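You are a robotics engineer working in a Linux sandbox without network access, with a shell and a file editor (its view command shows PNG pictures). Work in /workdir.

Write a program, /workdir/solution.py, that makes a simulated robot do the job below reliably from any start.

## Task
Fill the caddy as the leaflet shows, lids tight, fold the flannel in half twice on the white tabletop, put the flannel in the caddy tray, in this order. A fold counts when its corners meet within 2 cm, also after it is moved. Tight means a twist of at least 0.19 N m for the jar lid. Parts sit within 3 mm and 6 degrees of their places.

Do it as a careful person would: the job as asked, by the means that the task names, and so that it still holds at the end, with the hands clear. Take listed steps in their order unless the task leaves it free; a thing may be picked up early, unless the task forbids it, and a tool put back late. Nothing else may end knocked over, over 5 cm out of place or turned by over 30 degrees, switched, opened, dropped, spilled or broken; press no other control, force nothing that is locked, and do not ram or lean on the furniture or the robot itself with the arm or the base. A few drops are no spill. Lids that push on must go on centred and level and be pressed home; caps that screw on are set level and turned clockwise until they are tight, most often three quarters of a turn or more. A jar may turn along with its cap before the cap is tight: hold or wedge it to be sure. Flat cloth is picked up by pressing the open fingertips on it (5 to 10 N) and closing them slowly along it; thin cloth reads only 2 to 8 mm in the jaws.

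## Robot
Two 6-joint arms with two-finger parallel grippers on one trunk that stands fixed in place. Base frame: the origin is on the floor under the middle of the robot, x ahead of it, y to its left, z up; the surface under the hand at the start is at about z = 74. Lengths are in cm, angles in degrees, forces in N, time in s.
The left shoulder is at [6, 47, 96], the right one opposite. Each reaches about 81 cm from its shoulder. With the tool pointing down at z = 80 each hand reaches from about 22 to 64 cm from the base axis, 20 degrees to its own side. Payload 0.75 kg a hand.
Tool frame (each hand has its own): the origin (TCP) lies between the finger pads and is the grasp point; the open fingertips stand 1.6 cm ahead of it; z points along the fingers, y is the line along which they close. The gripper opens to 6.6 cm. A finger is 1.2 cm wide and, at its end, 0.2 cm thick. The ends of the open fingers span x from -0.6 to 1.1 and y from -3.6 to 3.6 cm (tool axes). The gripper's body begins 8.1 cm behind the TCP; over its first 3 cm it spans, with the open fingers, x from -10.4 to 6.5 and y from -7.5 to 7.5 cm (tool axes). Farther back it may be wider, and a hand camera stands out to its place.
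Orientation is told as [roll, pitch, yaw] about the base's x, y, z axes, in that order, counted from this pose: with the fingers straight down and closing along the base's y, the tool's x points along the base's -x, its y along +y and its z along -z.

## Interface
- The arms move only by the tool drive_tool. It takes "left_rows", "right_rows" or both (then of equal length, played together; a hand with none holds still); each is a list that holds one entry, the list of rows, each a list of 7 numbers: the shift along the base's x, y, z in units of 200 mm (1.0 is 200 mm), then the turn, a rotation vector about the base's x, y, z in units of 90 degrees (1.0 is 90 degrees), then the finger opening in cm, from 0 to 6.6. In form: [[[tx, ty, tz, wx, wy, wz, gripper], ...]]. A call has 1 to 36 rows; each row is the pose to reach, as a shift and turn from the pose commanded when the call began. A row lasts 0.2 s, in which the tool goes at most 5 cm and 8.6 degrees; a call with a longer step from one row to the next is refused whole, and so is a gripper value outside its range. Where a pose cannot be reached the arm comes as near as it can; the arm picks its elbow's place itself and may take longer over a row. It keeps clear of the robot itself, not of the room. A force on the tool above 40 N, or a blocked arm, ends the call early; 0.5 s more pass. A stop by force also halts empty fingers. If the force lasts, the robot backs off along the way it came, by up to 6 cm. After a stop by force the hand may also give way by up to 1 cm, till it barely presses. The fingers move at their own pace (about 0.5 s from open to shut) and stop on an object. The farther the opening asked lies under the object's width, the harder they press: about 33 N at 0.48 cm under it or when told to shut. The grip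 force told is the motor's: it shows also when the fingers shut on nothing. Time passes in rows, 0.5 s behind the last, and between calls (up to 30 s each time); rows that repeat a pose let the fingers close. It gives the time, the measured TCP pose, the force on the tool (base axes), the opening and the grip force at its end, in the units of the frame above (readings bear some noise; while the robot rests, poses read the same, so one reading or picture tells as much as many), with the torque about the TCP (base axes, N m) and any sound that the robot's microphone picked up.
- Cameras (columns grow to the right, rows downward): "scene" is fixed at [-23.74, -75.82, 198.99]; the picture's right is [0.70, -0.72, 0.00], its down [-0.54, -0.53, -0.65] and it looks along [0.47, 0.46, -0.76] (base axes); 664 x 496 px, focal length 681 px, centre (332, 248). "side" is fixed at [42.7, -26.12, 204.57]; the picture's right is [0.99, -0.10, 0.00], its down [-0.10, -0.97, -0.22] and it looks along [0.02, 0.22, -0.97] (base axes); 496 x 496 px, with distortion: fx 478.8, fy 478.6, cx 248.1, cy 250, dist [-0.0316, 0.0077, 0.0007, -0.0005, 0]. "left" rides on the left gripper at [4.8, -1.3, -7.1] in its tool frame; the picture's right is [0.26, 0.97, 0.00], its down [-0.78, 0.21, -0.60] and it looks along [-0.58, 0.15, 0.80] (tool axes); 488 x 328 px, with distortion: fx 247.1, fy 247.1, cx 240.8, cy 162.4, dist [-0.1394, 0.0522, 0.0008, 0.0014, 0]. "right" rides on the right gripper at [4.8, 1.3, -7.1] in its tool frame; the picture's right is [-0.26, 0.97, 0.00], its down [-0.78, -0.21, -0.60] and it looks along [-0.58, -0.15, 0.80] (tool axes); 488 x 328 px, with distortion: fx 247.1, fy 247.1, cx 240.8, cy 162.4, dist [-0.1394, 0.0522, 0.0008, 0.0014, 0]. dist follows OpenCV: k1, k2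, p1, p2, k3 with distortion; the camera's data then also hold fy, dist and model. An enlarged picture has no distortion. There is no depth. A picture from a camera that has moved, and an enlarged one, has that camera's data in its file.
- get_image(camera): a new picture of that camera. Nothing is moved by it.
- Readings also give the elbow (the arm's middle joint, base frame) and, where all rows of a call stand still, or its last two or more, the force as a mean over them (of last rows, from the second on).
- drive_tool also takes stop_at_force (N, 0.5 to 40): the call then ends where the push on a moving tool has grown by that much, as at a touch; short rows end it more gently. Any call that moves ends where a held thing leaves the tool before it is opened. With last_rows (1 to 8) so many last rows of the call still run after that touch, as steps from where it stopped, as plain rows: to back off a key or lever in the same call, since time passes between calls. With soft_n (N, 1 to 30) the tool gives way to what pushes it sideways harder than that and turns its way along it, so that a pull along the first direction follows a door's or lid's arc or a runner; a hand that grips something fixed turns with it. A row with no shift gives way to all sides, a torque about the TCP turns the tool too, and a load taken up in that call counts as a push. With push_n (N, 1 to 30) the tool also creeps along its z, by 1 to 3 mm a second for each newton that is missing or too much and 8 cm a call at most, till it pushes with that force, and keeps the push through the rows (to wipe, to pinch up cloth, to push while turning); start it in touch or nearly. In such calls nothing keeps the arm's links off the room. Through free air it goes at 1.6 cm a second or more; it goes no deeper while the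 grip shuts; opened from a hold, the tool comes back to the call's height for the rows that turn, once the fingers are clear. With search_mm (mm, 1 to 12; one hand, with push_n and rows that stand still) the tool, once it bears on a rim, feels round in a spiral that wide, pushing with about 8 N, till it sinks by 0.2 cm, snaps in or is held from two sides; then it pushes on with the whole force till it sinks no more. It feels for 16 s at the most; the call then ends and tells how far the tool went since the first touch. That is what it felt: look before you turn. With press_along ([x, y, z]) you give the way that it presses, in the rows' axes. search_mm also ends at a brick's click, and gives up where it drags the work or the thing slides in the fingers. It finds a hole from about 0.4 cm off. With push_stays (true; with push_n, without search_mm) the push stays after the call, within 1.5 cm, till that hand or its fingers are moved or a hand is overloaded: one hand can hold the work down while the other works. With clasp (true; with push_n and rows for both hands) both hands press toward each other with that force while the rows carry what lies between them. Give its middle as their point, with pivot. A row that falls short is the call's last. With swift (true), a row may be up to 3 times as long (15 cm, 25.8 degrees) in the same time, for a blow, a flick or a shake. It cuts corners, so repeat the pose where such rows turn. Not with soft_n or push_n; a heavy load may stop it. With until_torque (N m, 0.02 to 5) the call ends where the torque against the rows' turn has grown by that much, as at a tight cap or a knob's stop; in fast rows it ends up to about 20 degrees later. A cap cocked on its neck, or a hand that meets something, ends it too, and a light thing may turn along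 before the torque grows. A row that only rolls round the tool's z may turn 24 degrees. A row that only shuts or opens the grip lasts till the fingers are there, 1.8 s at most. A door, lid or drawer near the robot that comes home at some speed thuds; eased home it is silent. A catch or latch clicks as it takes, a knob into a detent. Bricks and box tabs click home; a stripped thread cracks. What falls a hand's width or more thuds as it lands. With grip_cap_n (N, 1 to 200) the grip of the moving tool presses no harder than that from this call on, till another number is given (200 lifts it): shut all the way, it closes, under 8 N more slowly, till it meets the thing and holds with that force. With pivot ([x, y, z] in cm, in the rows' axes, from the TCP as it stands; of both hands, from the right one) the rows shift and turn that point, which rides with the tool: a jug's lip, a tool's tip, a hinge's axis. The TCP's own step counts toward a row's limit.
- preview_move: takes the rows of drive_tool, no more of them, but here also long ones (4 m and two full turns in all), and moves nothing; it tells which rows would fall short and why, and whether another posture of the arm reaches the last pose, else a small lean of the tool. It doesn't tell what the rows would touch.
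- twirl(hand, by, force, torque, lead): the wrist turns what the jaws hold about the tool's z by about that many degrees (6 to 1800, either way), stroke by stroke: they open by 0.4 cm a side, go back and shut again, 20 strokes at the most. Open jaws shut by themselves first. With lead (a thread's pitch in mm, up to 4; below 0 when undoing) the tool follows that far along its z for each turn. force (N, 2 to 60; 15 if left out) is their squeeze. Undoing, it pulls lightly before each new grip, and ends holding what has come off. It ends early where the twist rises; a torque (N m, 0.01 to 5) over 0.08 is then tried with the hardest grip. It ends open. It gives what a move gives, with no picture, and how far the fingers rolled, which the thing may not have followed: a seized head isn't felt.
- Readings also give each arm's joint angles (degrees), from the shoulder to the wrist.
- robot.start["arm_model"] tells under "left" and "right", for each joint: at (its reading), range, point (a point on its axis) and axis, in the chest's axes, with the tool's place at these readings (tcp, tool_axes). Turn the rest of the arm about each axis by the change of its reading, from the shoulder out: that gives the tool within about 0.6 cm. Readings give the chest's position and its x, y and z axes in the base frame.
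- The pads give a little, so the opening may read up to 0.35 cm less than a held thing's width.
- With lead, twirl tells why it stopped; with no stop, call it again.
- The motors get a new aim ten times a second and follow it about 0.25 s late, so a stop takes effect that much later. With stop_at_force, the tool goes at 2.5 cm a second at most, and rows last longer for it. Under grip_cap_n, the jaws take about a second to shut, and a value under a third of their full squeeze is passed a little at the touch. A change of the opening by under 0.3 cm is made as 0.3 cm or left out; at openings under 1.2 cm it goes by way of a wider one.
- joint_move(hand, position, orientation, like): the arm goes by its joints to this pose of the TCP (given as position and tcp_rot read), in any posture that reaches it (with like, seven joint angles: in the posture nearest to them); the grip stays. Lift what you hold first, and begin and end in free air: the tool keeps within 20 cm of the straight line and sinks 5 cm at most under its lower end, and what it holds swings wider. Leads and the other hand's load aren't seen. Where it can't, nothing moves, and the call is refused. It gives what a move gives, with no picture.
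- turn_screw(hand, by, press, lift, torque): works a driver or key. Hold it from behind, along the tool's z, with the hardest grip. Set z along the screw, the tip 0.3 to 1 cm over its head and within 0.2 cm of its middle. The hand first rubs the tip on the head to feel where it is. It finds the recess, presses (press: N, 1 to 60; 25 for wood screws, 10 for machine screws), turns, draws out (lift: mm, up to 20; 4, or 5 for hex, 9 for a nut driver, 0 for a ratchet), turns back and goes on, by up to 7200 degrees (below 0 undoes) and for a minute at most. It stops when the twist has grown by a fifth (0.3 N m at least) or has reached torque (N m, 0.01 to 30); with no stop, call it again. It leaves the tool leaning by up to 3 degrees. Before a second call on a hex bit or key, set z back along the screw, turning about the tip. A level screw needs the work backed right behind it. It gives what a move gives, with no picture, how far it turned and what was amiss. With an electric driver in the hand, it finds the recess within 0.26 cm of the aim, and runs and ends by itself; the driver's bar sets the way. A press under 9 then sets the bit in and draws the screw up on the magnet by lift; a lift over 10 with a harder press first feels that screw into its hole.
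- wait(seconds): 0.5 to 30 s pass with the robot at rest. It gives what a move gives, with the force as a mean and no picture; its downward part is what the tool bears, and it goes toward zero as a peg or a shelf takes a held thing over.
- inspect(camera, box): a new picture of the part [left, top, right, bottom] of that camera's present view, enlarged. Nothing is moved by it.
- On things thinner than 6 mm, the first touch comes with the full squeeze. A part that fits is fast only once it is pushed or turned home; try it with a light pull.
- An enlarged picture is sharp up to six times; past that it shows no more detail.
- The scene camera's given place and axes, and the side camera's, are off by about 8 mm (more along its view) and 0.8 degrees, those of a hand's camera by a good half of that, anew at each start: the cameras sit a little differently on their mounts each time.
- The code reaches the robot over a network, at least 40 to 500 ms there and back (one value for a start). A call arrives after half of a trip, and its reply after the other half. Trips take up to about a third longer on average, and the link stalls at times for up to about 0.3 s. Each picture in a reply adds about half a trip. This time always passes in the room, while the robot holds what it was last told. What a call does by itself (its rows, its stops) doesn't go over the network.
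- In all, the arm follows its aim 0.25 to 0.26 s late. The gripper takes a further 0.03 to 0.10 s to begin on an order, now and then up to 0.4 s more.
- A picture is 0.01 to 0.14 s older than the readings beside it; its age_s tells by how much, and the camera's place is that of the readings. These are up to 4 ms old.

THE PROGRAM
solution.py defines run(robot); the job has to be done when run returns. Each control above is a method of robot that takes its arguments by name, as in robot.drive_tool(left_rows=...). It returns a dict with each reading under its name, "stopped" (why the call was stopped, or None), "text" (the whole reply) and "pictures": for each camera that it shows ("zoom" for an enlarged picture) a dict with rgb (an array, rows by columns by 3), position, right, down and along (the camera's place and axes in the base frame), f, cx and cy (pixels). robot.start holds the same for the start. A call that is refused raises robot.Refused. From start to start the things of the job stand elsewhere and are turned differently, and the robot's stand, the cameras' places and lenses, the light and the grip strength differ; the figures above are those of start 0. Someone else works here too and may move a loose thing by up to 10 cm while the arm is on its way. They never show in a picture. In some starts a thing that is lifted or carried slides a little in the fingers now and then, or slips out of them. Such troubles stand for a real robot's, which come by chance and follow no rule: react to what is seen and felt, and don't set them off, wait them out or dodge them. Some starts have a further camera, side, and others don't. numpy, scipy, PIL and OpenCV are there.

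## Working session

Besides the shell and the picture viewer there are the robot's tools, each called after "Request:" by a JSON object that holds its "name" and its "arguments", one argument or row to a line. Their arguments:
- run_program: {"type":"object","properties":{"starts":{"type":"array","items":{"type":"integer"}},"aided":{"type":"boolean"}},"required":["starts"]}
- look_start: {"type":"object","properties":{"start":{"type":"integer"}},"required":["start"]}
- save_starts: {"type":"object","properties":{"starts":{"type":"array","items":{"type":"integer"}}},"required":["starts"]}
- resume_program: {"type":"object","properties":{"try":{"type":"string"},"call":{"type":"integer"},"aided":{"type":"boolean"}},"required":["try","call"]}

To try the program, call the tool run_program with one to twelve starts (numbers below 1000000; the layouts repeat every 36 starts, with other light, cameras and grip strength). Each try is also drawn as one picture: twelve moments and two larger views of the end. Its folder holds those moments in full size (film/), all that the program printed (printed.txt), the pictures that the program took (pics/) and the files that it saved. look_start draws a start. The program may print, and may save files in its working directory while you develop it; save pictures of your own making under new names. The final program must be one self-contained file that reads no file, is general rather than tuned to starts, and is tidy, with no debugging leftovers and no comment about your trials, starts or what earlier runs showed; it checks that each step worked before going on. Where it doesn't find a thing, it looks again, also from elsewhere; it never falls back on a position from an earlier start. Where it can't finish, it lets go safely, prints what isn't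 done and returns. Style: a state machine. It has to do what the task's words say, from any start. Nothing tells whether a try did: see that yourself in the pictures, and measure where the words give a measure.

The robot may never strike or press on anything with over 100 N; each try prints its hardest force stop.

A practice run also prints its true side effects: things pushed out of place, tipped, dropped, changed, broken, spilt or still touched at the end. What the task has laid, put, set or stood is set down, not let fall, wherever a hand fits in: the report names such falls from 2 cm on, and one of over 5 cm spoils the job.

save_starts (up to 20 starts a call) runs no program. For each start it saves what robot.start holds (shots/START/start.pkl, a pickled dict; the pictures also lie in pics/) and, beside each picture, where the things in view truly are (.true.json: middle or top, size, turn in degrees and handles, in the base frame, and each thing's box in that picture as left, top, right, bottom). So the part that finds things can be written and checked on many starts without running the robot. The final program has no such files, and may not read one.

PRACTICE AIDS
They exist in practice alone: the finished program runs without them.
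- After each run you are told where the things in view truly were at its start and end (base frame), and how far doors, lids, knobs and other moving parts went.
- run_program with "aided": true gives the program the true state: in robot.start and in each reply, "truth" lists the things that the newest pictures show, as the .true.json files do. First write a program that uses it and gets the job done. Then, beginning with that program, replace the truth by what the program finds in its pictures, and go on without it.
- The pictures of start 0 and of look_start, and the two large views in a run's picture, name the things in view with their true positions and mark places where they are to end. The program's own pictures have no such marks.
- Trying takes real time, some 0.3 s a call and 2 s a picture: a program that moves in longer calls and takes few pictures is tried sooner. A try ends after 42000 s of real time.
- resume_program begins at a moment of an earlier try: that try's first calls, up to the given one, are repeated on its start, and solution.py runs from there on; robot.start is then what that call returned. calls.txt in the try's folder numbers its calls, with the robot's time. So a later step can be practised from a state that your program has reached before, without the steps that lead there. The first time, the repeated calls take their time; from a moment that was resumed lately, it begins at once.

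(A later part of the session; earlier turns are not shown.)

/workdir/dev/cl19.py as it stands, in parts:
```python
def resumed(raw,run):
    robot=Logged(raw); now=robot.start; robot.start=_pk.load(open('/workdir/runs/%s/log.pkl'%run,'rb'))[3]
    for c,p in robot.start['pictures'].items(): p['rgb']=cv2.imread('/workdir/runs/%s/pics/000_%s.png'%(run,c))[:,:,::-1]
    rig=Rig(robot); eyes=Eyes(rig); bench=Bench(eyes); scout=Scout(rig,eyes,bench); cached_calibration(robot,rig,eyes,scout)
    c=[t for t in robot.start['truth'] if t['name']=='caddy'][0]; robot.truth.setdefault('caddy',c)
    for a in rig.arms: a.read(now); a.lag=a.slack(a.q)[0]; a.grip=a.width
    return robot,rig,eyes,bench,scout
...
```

View /workdir/view/m.png

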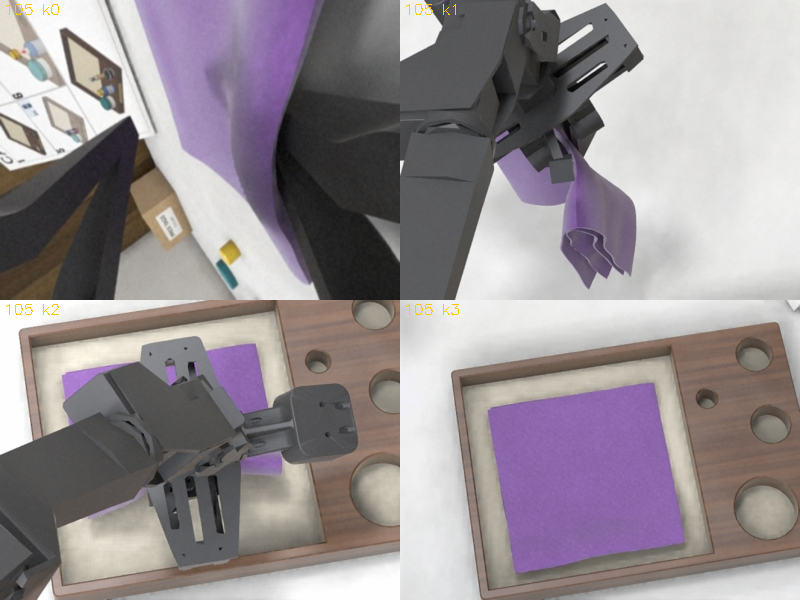

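```bash
cd /workdir
sed -n 22,200p src/50_bench.py; cat src/55_scout.py src/70_outline.py
```

```text
class Bench:
    """The parts' places, and a map of where the tabletop is bare or covered by the flannel."""

    STEP = 0.4

    def __init__(self, eyes):
        self.eyes = eyes
        self.loose = {}
        self.seated = []
        self.grid = table_grid(self.STEP)
        self.bare = np.zeros(self.grid.shape[:2], bool)
        self.cloth = np.zeros(self.grid.shape[:2], bool)
        self.sharpness = np.zeros(self.grid.shape[:2])
        self.far = np.array([58.0, 62.0])

    def seat(self, part):
        return carry(self.eyes.caddy, SEATS[part])

    def standing(self, but=()):
        """Each known part with the place of its foot."""
        places = {**self.loose, **{part: self.seat(part) for part in self.seated}}
        return {part: place for part, place in places.items() if part not in but}

    def hide_parts(self, view, but=()):
        for part, place in self.standing(but).items():
            view.hide(part.outline + place)

    def obstacles(self, but=(), caddy=True):
        rim = with_height(rectangle(CADDY_HALF, 30)[0], CADDY_TOP if caddy else -9.0)
        return np.vstack([carry(self.eyes.caddy, rim)]
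                         + [part.skin + place for part, place in self.standing(but).items()])

    def room_gap(self, pose):
        """How far the hand stays inside the space above the things, and clear of the robot's platform."""
        x, y, z = carry(pose, HAND_CORNERS).T
        return min((self.far[0] + 0.3 * (z - TABLE_Z) - x).min() + 1.0, (self.far[1] - y).min() + 1.0,
                   np.maximum(x - PLATFORM_EDGE, z - PLATFORM_TOP).min())

    def chart(self, view):
        """Enter what a picture shows of the tabletop, where it shows it best."""
        uv = view.project(self.grid)
        sight = self.grid - view.eye
        sharpness = ((sample(view.clear, uv) > 0.99) * (unit(sight) @ view.pose[:3, 2] > 0.6)
                     * np.abs(sight[..., 2]) / length(sight) ** 2)
        better = sharpness > self.sharpness
        self.bare[better] = sample(view.material("table"), uv)[better] > 0.5
        self.cloth[better] = sample(view.material("purple"), uv)[better] > 0.5
        self.sharpness[better] = sharpness[better]

    def detect(self, view, part):
        """The best fit of a loose, upright part anywhere in the picture, or None."""
        fits = []
        for place in [p for p in colour_blobs(view, part)
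                      if self.may_stand_at(p) and angle_between(view.eye - p, UP) < 52][:5]:
            fit = fit_standing(view, part, at_height(place, TABLE_Z), 1.0 + part.top / 5)
            if convinces(fit, part) and self.may_stand_at(fit.pose[:3, 3]):
                fits.append(fit)
        return max(fits, key=merit, default=None)

    def may_stand_at(self, place):
        in_caddy = np.all(np.abs(carry(inverse(self.eyes.caddy), place)[:2]) < CADDY_HALF)
        return 18.0 < place[0] < 72.0 and -45.0 < place[1] < 68.0 and not in_caddy

    def put(self, part, place):
        self.loose[part] = at_height(place, TABLE_Z)
        self.far = np.maximum(self.far, place[:2] + [part.radius + 2.0, 8.0])

    def free_spots(self, part):
        """Places where the part could stand within both hands' reach, the handiest first."""
        size = 2 * math.ceil((part.radius + 0.6) / self.STEP) + 1
        disc = cv2.getStructuringElement(cv2.MORPH_ELLIPSE, (size, size))
        bare = cv2.morphologyEx(self.bare.astype(np.uint8), cv2.MORPH_CLOSE, np.ones((3, 3), np.uint8))
        on_bare, on_top = (cv2.erode(mask, disc)[::3, ::3] > 0 for mask in (bare, bare | self.cloth))
        spots = self.grid[::3, ::3]
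        reach = np.max([length((spots - arm.kin.shoulder)[..., :2]) for arm in self.eyes.rig.arms], axis=0)
        cost = np.maximum(reach, 54.0) + 0.05 * reach + 12.0 * ~on_bare + np.maximum(26.0 - spots[..., 0], 0)
        for other, place in self.standing([part]).items():
            cost += 3.0 * np.maximum(5.0 + other.radius + part.radius / 2 - length((spots - place)[..., :2]), 0)
        off_caddy = (np.abs(carry(inverse(self.eyes.caddy), spots)[..., :2]) - CADDY_HALF).max(-1)
        usable = on_top & (reach < 64.0) & (off_caddy > part.radius + 2.5)
        return spots[usable][np.argsort(cost[usable])]
# ---------------------------------------------------------------- looking for things

class Scout:
    """Moves the cameras about to calibrate the arms and to find caddy and parts."""

    TRAVEL_Z = TABLE_Z + 14.5

    def __init__(self, rig, eyes, bench):
        self.rig, self.eyes, self.bench = rig, eyes, bench

    def travel(self, arm, goal, level=TRAVEL_Z, grip=None, pace=4.0):
        """Go to a pose, passing over the things with the TCP no lower than that level."""
        ends = [shifted(pose, max(level - pose[2, 3], 0) * UP) for pose in (arm.pose, goal)]
        goals = ends[:1] * bool(arm.place[2] < level - 0.5) + ends[1:] + [goal] * bool(goal[2, 3] < level)
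        self.rig.move(arm, *goals, pace=pace, grip=grip)

    def park(self, arm):
        """Take a hand out of the other one's way."""
        place = np.array([30.0, 42.0, 102.0] if arm is self.rig.left else [28.0, -50.0, 102.0])
        if length(arm.place - place) > 3 and arm.place[1] * np.sign(place[1]) < 32:
            self.travel(arm, frame(hand_rotation(arm.bearing(place)), place), pace=4.5)

    def hover(self, arm, x, y, height):
        """Bring the camera as near above a point of the table as the arm gets; False if it cannot."""
        yaw = math.radians(-15 if arm is self.rig.left else 15)
        target = np.array([x, y, TABLE_Z])
        for lean in np.radians([0, 10, 20, 30, 40]):
            pose = aim_camera(arm, hand_rotation(yaw, lean, arm.bearing(target)), target, height + 8.0, 0.36)
            if arm.reaches(pose, 36) and self.bench.room_gap(pose) > 0:
                if abs(y) < 25 or y * arm.kin.shoulder[1] < 0:
                    self.park(self.rig.other(arm))
                self.travel(arm, pose, pace=4.5)
                return True
        return False

    def overlook(self, arm, x, y, height=28.0):
        return self.eyes.look(arm.side) if self.hover(arm, x, y, height) else None

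    def update(self, view, best):
        """Enter the parts that the picture shows better than best ({part: merit}) tells."""
        for part in PARTS:
            fit = None if part in self.bench.seated else self.bench.detect(view, part)
            if fit and merit(fit) > best.get(part, 0):
                best[part] = merit(fit)
                self.bench.put(part, fit.pose[:3, 3])

    def survey(self, wanted=PARTS):
        """Look over the table until the wanted parts are found, and chart it anew."""
        left, right = self.rig.arms
        self.bench.sharpness[:] = 0
        best = {}
        lookouts = [(right, 27, -5), (right, 42, -5), (left, 27, 18), (left, 30, 42), (left, 41, 36), (left, 53, 33),
                    (left, 50, 50), (left, 36, 54), (left, 24, 34), (left, 48, 18), (left, 60, 42), (right, 28, -25),
                    (right, 54, -15)]
        for count, (arm, x, y) in enumerate(lookouts):
            if count >= 6 and all(part in best for part in wanted):
                break
            view = self.overlook(arm, x, y)
            if view:
                self.bench.chart(view)
                self.update(view, best)
                dbg('survey', arm.side, x, y, {p.name: round(m, 1) for p, m in best.items()})  #dbg
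        missing = [part.name for part in wanted if part not in best]
        if missing:
            raise Trouble("not found: " + ", ".join(missing))

    def locate(self, arm, part):
        """Look from above where the part was last seen; failing that, everywhere."""
        best = {}
        view = self.overlook(arm, *self.bench.loose[part][:2], 20.0) if part in self.bench.loose else None
        if view:
            self.update(view, best)
        if part not in best:
            self.survey([part])

    def caddy_view(self, view, doubt):
        """The fit of the caddy near its last known stand, or None."""
        self.bench.hide_parts(view)
        fit = sight_caddy(view, self.eyes.caddy, doubt)
        dbg('caddy_view', doubt, fit.support, fit.count, fit.values, fit.spread)  #dbg
        tilt = angle_between(fit.pose[:3, 2], UP)
        return fit if fit.support > 0.6 and fit.count > 35 and tilt < 3 + doubt else None

    def find_caddy(self, look=None):
        """Search for the caddy anywhere on the right hand's side of the table."""
        arm, last = self.rig.right, self.eyes.caddy
        near = [] if last is None else [tuple(last[:2, 3])]
        for x, y in near + [(42, -28), (50, -22), (36, -36), (52, -36), (34, -18)]:
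            if not self.hover(arm, x, y, 32.0):
                continue
            view = look() if look else self.eyes.look(arm.side)
            score, self.eyes.caddy = search_caddy(view)
            fit = self.caddy_view(view, 4.0)
            dbg('find_caddy', x, y, score, table_values(self.eyes.caddy))  #dbg
            if fit and fit.count > 90:
                self.eyes.caddy = table_pose(*table_values(fit.pose))
                return
            self.eyes.caddy = last
        raise Trouble("the caddy is not in sight")

    def calibrate(self):
        """Show the caddy to each hand's camera from many sides, and fit the arms to the pictures."""
        self.eyes.sightings = []
        self.find_caddy()
        for arm in (self.rig.right, self.rig.left):
            self.park(self.rig.other(arm))
            seen, misfit = 0, 0.0
            for pose in calibration_poses(arm, self.eyes.caddy, 8):
                self.rig.move(arm, pose, pace=4.5)
                view = self.eyes.look(arm.side, carry(self.eyes.caddy, 2 * UP), 26.0 if seen < 2 else 21.0)
                fit = sight_caddy(view, self.eyes.caddy, 9.0 if seen < 2 else 5.0)
                if fit.support > 0.6 and fit.count > 60:
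                    self.eyes.note(arm, view, fit)
                    seen, misfit = seen + 1, self.eyes.adjust()
                dbg('calib', arm.side, arm.place, fit.support, fit.count, misfit, table_values(self.eyes.caddy))  #dbg
            if seen < 6 or misfit > 6:
                raise Trouble("the pictures of the caddy do not agree")
# ---------------------------------------------------------------- the flannel's outline

def cloth_border(view, z):
    """Points on the flannel's border, as far as the picture shows it, taken to lie at height z."""
    mask = ((view.material("purple") > 0.5) & (view.clear > 0)).astype(np.uint8)
    mask = cv2.morphologyEx(mask, cv2.MORPH_OPEN, np.ones((3, 3), np.uint8))
    contours = cv2.findContours(mask, cv2.RETR_EXTERNAL, cv2.CHAIN_APPROX_NONE)[0]
    contours = [c[:, 0].astype(float) for c in contours if cv2.contourArea(c) > 0.002 * mask.size]
    if not contours:
        return np.zeros((0, 3))
    uv = np.vstack(contours)
    normals = np.vstack([unit(np.roll(c, -4, axis=0) - np.roll(c, 4, axis=0))[:, ::-1] * [-1, 1] for c in contours])
    offsets = np.arange(-5.0, 5.1, 0.5)
    line = uv[:, None] + offsets[:, None] * normals[:, None]
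    tint = sample(view.image[..., 2] - view.image[..., 1], line)
    inside, outside = tint[:, :3].mean(1), tint[:, -3:].mean(1)
    share = np.clip((tint - outside[:, None]) / np.maximum(inside - outside, 1e-3)[:, None], 0, 1)
    uv = uv + (0.5 * share.sum(1) - 5.25)[:, None] * normals
    good = (sample(view.clear, line).min(1) > 0.99) & (inside - outside > 0.05)
    points = view.on_level(uv[good], z)
    return points[length(points - view.eye) < 2.6 * (view.eye[2] - z)]


def box_around(points, forward):
    """The smallest rectangle around the points: near left, near right, far right and far left corner."""
    box = cv2.boxPoints(cv2.minAreaRect(points[:, :2].astype(np.float32))).astype(float)
    box = np.column_stack([box, np.full(4, points[0, 2])])
    turns = [wrap(heading(corner - box.mean(0)) - heading(forward)) for corner in box]
    box = box[np.argsort(turns)]
    return min((np.roll(box, k, axis=0) for k in range(4)), key=lambda c: -unit(c[2] + c[3] - c[0] - c[1]) @ forward)


def fit_sides(corners, points, reaches=(2.0, 0.8, 0.4)):
    """Move each side of a quadrilateral onto the points near it.

    Returns the new corners and, for each side, the share of its length that is seen in place.
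    """
    for reach in reaches:
        lines, seen = [], []
        for a, b in zip(corners, np.roll(corners, -1, axis=0)):
            out = np.cross(unit(b - a), UP)
            part, off = (points - a) @ (b - a) / length(b - a) ** 2, (points - a) @ out
            near = (np.abs(part - 0.5) < 0.47) & (np.abs(off) < reach)
            terms, ends = np.column_stack([1 - part, part])[near], np.zeros(2)
            for _ in range(4):
                weighted = terms.T / (1 + ((off[near] - terms @ ends) / (reach / 3)) ** 2)
                ends = np.linalg.solve(weighted @ terms + [[0.21, -0.2], [-0.2, 0.21]], weighted @ off[near])
            lines.append(np.cross([*(a + ends[0] * out)[:2], 1.0], [*(b + ends[1] * out)[:2], 1.0]))
            seen.append(len(set((part[near] * 16).astype(int))) / 16)
        meets = np.cross(np.roll(lines, 1, axis=0), lines)
        corners = np.column_stack([meets[:, :2] / meets[:, 2:], corners[:, 2]])
    return corners, np.array(seen)
```

```bash
cd /workdir; cat src/90_job.py; grep -n 'def \|^class\|^[A-Z_]* =' src/30_view.py src/35_caddy.py | cut -c1-170; sed -n '/^def aim_camera/,$p' src/40_eyes.py
```

```text
# ---------------------------------------------------------------- the job

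class Job:
    """The state machine: each state does one step, checks it and returns the next state."""

    TRIES = 4

    def __init__(self, robot):
        self.robot = robot
        self.rig = Rig(robot)
        self.eyes = Eyes(self.rig)
        self.bench = Bench(self.eyes)
        self.scout = Scout(self.rig, self.eyes, self.bench)
        self.fitter = Fitter(self.rig, self.eyes, self.bench, self.scout)
        self.calibrated = False
        self.to_do = list(PARTS)
        self.troubles = 0

    def run(self):
        state = self.choose
        while state:
            try:
                state = state()
            except (Trouble, self.robot.Refused) as trouble:
                print(f"{state.__name__}: {trouble}")
                report_trouble(self, state, trouble)  #dbg
                self.troubles += 1
                state = self.recover if self.troubles < self.TRIES else self.give_up

    def choose(self):
        if not self.calibrated:
            return self.calibrate
        if not self.to_do:
            return self.finish
        part = self.to_do[0]
        if part in self.bench.seated:
            return self.secure
        if part not in self.bench.loose:
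            return self.survey
        in_reach = self.fitter.plan(self.rig.right, part, self.bench.loose[part]).score > 0.7
        return self.seat if in_reach else self.hand_over

    def calibrate(self):
        self.scout.calibrate()
        self.calibrated, self.troubles = True, 0
        return self.choose

    def survey(self):
        self.scout.survey([part for part in self.to_do if part not in self.bench.loose])
        return self.choose

    def hand_over(self):
        """The left hand stands the next part where the right one can take it."""
        arm, part = self.rig.left, self.to_do[0]
        self.scout.locate(arm, part)
        spot, plan = self.fitter.staging(part)
        self.fitter.pick(arm, part, plan)
        self.fitter.set_down(arm, part, spot, plan)
        return self.seat

    def seat(self):
        arm, part = self.rig.right, self.to_do[0]
        self.scout.locate(arm, part)
        plan = self.fitter.plan(arm, part, self.bench.loose[part])
        if plan.score < -0.3:
            raise Trouble(f"the right hand cannot take the {part.name} to its seat")
        self.fitter.pick(arm, part, plan)
        self.fitter.insert(arm, part, plan)
        return self.secure

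    def secure(self):
        """Tighten the part if it is a lid or cap, and see that it sits right."""
        part = self.to_do[0]
        if part is LID:
            self.fitter.tighten_lid()
        elif part is CAP:
            self.fitter.press_cap()
        else:
            self.scout.travel(self.rig.right, shifted(self.fitter.on_top, 2.5 * UP), self.fitter.on_top[2, 3] + 2.0)
        if not self.fitter.is_seated(part):
            raise Trouble(f"the {part.name} does not sit right")
        tell(self.robot, self.eyes, NAME[part])  #dbg
        self.to_do.pop(0)
        self.troubles = 0
        return self.choose

    def recover(self):
        """Empty the hands and lift them; what was being handled has to be looked for anew."""
        self.fitter.put_back()
        self.lift_hands()
        if self.to_do:
            self.bench.loose.pop(self.to_do[0], None)
        return self.choose

    def lift_hands(self):
        for arm in self.rig.arms:
            if arm.place[2] < Scout.TRAVEL_Z:
                self.rig.set_grip(arm, min(arm.width + 1.0, Arm.OPEN))
                self.rig.move(arm, shifted(arm.pose, (Scout.TRAVEL_Z - arm.place[2]) * UP), pace=1.5)

    def give_up(self):
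        for step in (self.fitter.put_back, self.lift_hands):
            try:
                step()
            except (Trouble, self.robot.Refused) as trouble:
                print(f"while letting go: {trouble}")
        print("not done: " + ", ".join(part.name for part in self.to_do))

    def finish(self):
        self.lift_hands()
        print("done")


def run(robot):
    Job(robot).run()
src/30_view.py:4:ANY = (-9.0, 9.0)
src/30_view.py:5:MATERIALS = {
src/30_view.py:26:def given_pose(picture):
src/30_view.py:31:def sample(image, uv):
src/30_view.py:39:def white_of(rgb):
src/30_view.py:48:class View:
src/30_view.py:51:    def __init__(self, picture, pose, white):
src/30_view.py:65:    def eye(self):
src/30_view.py:68:    def material(self, name):
src/30_view.py:79:    def dimness(self):
src/30_view.py:85:    def image_of(self, local):
src/30_view.py:97:    def project(self, points):
src/30_view.py:100:    def rays(self, uv):
src/30_view.py:108:    def on_level(self, uv, z):
src/30_view.py:112:    def hide(self, points, margin=2):
src/30_view.py:129:def edge_pixels(view, pose, edges):
src/30_view.py:137:def side_fit(view, names, others, uv):
src/30_view.py:149:def match_edges(view, pose, edges, reach):
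src/30_view.py:174:def misses(matches, pose):
src/30_view.py:179:def best_shift(view, pose, edges, reach):
src/30_view.py:194:def fit_model(views, edges_of, pose_of, spread, reaches=(8, 5, 3, 2), values=None):
src/35_caddy.py:4:CADDY_HALF = np.array([10.2, 14.8])
src/35_caddy.py:5:CADDY_TOP = 2.96
src/35_caddy.py:6:HOLLOW_TOP = 2.9
src/35_caddy.py:7:CADDY_FLOOR = 0.95
src/35_caddy.py:8:HOLE_FLOOR = 0.8
src/35_caddy.py:9:TRAY_MIDDLE = np.array([0.0, 4.6])
src/35_caddy.py:10:TRAY_HALF = 9.36
src/35_caddy.py:11:HOLES = {"jar": (-6.4, -10.0, 2.62), "bottle": (0.8, -12.0, 1.63),
src/35_caddy.py:15:def circle(count):
src/35_caddy.py:20:def rectangle(half, count):
src/35_caddy.py:27:def with_height(flat, z):
src/35_caddy.py:31:def caddy_edges(view, pose):
src/35_caddy.py:59:def table_pose(x, y, yaw):
src/35_caddy.py:64:def table_values(pose):
src/35_caddy.py:68:def table_grid(step, low=(12.0, -60.0), high=(80.0, 70.0)):
src/35_caddy.py:74:def search_caddy(view):
src/35_caddy.py:101:def sight_caddy(view, pose, doubt):
def aim_camera(arm, rotation, target, distance, ahead=0.25):
    """The hand's pose at which its camera sees the target ahead of the fingertips."""
    sight = rotation @ arm.mount[:3, :3] @ unit(np.array([0.0, -ahead, 1.0]))
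    return frame(rotation, target - distance * sight - rotation @ arm.mount[:3, 3])


def calibration_poses(arm, caddy, count):
    """Poses that show the caddy to the hand's camera and differ as much as can be."""
    target, poses = carry(caddy, [0.0, -3.0, 2.0]), []
    outward = arm.bearing(target)
    near = arm.side == "right"
    for yaw in np.radians(np.arange(-100, 101, 20)) + outward:
        for lean in np.radians([0, 15, 30] if near else [0, 15, 30, 45]):
            for way in np.radians([-120, -60, 0, 60, 120] if lean else [0]) + outward:
                for distance in (22, 28, 36) if near else (30, 40, 50, 60):
                    pose = aim_camera(arm, hand_rotation(yaw, lean, way), target, distance)
                    x, y, z = pose[:3, 3] - TABLE_Z * UP
                    q = arm.joints_for(pose)
                    if (arm.reaches(pose, 40) and 15 < z < 32 and 20 < x < 44 + 0.3 * z and abs(q[3]) < 0.8
                            and abs(q[5]) < 2.2 and pose[2, 0] > -0.2):
                        poses.append((q * [0.5, 1, 1, 2, 2, 1], pose))
    joints = np.array([q for q, _ in poses])
    chosen = [int(length(joints - joints.mean(0)).argmin())]
    while len(chosen) < count:
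        chosen.append(int(length(joints[:, None] - joints[chosen]).min(1).argmax()))
    return [poses[k][1] for k in chosen[:1] + sorted(chosen[1:], key=lambda k: joints[k, 5])]
```

```bash
cd /workdir; grep -n -B1 -A22 'def see_caddy\|def sight_seat\|def look_at_caddy\|find_caddy' src/62_fitting.py | sed -n 1,60p; grep -n 'def ' src/60_handling.py src/62_fitting.py | cut -c1-120; sed -n 59,66p src/35_caddy.py; sed -n 112,122p src/30_view.py; cat dev/exp36.py | cut -c1-220; cat dev/mk2.sh
```

```text
16-                return plan
17:            self.scout.find_caddy(lambda: self.look_past(arm, part))
18-            score, yaw = self.best_yaw(arm, part, self.bench.seat(part), plan.lean, self.around_seat(part))
19-            if score < 0:
20-                raise Trouble(f"the {part.name}'s seat cannot be reached with this grip")
21-            plan = plan._replace(place_yaw=yaw)
22-        raise Trouble("the caddy is not where it was")
23-
24-    def refit_caddy(self, view, part):
25-        """The caddy's pose as a close picture shows it around the part's seat."""
26-        self.bench.hide_parts(view)
27-        about = frame(None, self.bench.seat(part))
28-        fit = fit_model([view], caddy_edges, lambda v: about @ nudge(v) @ inverse(about) @ self.eyes.caddy,
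29-                        [0.2, 0.2, 0.12, 0.3, 0.3, 0.3], (8, 6, 4, 3, 2))
30-        dbg('low', fit.values, fit.spread, fit.support, fit.count)  #dbg
31-        show('caddy', view, None, fit.pose)  #dbg
32-        if fit.support < 0.5:
33-            raise Trouble("the caddy is not where it was")
34-        return fit.pose
35-
36-    def enter(self, arm, part, plan):
37-        """Lower the part past the rim of its seat; returns the hand's pose for the seated part."""
38-        rig, rim = self.rig, HOSTS.get(part, (None, CADDY_TOP - HOLE_FLOOR))[1]
39-        for nudged in self.NUDGES:
src/60_handling.py:10:def grasp_pose(part, foot, yaw, lean):
src/60_handling.py:16:def opening_for(part, room):
src/60_handling.py:23:    def __init__(self, rig, eyes, bench, scout):
src/60_handling.py:29:    def best_yaw(self, arm, part, foot, lean, obstacles):
src/60_handling.py:41:    def around_seat(self, part):
src/60_handling.py:44:    def plan(self, arm, part, source, target=None):
src/60_handling.py:57:    def staging(self, part):
src/60_handling.py:69:    def pick(self, arm, part, plan):
src/60_handling.py:99:    def check_hold(self, arm, part, view):
src/60_handling.py:105:        def refit(pose, reaches):
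src/60_handling.py:124:    def look_past(self, arm, part):
src/60_handling.py:131:    def hand_for(self, foot, plan):
src/60_handling.py:139:    def bring(self, arm, foot, plan):
src/60_handling.py:144:    def let_go(self, arm, part, room):
src/60_handling.py:151:    def set_down(self, arm, part, spot, plan):
src/60_handling.py:161:    def put_back(self):
src/62_fitting.py:8:    def approach(self, arm, part, plan):
src/62_fitting.py:24:    def refit_caddy(self, view, part):
src/62_fitting.py:36:    def enter(self, arm, part, plan):
src/62_fitting.py:52:    def insert(self, arm, part, plan):
src/62_fitting.py:68:    def bear(self, arm, pose, push, wanted, roll=0.0):
src/62_fitting.py:78:    def catch_thread(self, arm, seated):
src/62_fitting.py:83:    def tighten_lid(self):
src/62_fitting.py:101:    def press_cap(self):
src/62_fitting.py:114:    def is_seated(self, part):
def table_pose(x, y, yaw):
    """Pose of a thing that stands on the table; yaw in degrees."""
    return frame(rot_z(math.radians(yaw)), (x, y, TABLE_Z))


def table_values(pose):
    return np.array([pose[0, 3], pose[1, 3], math.degrees(heading(pose[:3, 0]))])

    def hide(self, points, margin=2):
        """Rule out the pixels covered by the convex hull of the points."""
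        local = carry(inverse(self.pose), points)
        local = local[local[:, 2] > 0.5]
        if len(local) > 2:
            corners = local[cv2.convexHull((local[:, :2] / local[:, 2:]).astype(np.float32), returnPoints=False)[:, 0]]
            border = np.linspace(corners, np.roll(corners, -1, axis=0), 8, axis=1).reshape(-1, 3)
            outline = np.round(np.clip(self.image_of(border), -3000, 3000)).astype(np.int32)
            cv2.fillPoly(self.clear, [outline], 0)
            cv2.polylines(self.clear, [outline], True, 0, 2 * margin)

def main(robot):
    robot=Logged(robot); job=Job(robot); cached_calibration(robot,job.rig,job.eyes,job.scout); job.calibrated=True; job.run()
    job.scout.park(job.rig.right); job.eyes.look('scene'); tell(robot,job.eyes,*NAME.values())
#!/bin/bash
cd /workdir; rm -f cache/count; cat src/*.py dev/harness.py dev/calib0.py dev/show.py "$@" > solution.py; python3 -m py_compile solution.py && echo ok
```

```bash
cd /workdir; sed -n 8,16p src/62_fitting.py; sed -n 124,130p src/60_handling.py; sed -n 161,166p src/60_handling.py; grep -A9 'def report_trouble' dev/show.py | cut -c1-200; grep -n 'Fitter\|class ' src/6*.py; cat dev/dr.sh; grep -n 'def ' dev/mock.py | cut -c1-140
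```

```text
    def approach(self, arm, part, plan):
        """Carry the part over its seat, wherever the caddy now stands; returns the plan that suits."""
        for _ in range(3):
            self.bring(arm, at_height(self.bench.seat(part), TABLE_Z + 13.0 + 2.0 * (part is CAP)), plan)
            fit = self.scout.caddy_view(self.look_past(arm, part), 4.0)
            if fit:
                dbg('high', carry(fit.pose, SEATS[part]) - self.bench.seat(part), np.degrees(turn_of(fit.pose[:3, :3] @ self.eyes.caddy[:3, :3].T)))  #dbg
                self.eyes.caddy = table_pose(*table_values(fit.pose))
                return plan
    def look_past(self, arm, part):
        """A picture in which the held part is measured and then ruled out."""
        view = self.eyes.look(arm.side)
        self.check_hold(arm, part, view)
        view.hide(carry(arm.pose @ self.held, part.outline), 3)
        return view

    def put_back(self):
        """Stand a part that is still in the fingers where it was taken from."""
        if self.held is not None and self.way_back[0].width > 0.3:
            self.set_down(*self.way_back)
        self.held = None
def report_trouble(job,state,trouble):
    dbg('TROUBLE',job.robot.n,state.__name__,trouble,[(a.place,a.width) for a in job.rig.arms])
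    if job.eyes.caddy is not None:
        for c in ('left','right','scene'): show('trouble',job.eyes.look(c),None,job.eyes.caddy)
    if job.to_do and job.to_do[0] in NAME: tell(job.robot,job.eyes,NAME[job.to_do[0]])
src/60_handling.py:20:class Handler:
src/62_fitting.py:1:class Fitter(Handler):
#!/bin/bash
cd /workdir; python3 dev/dry.py ${1:-1} 2>&1 | awk '/^dry|Error|Trace|File/{print; n=0; next} {if(n++<4) print}' | head -40
7:def module(path='/workdir/solution.py'):
12:    def __init__(self,S,n=33):
14:    def reply(self,text=''):
19:    def drive_tool(self,**kw):
```

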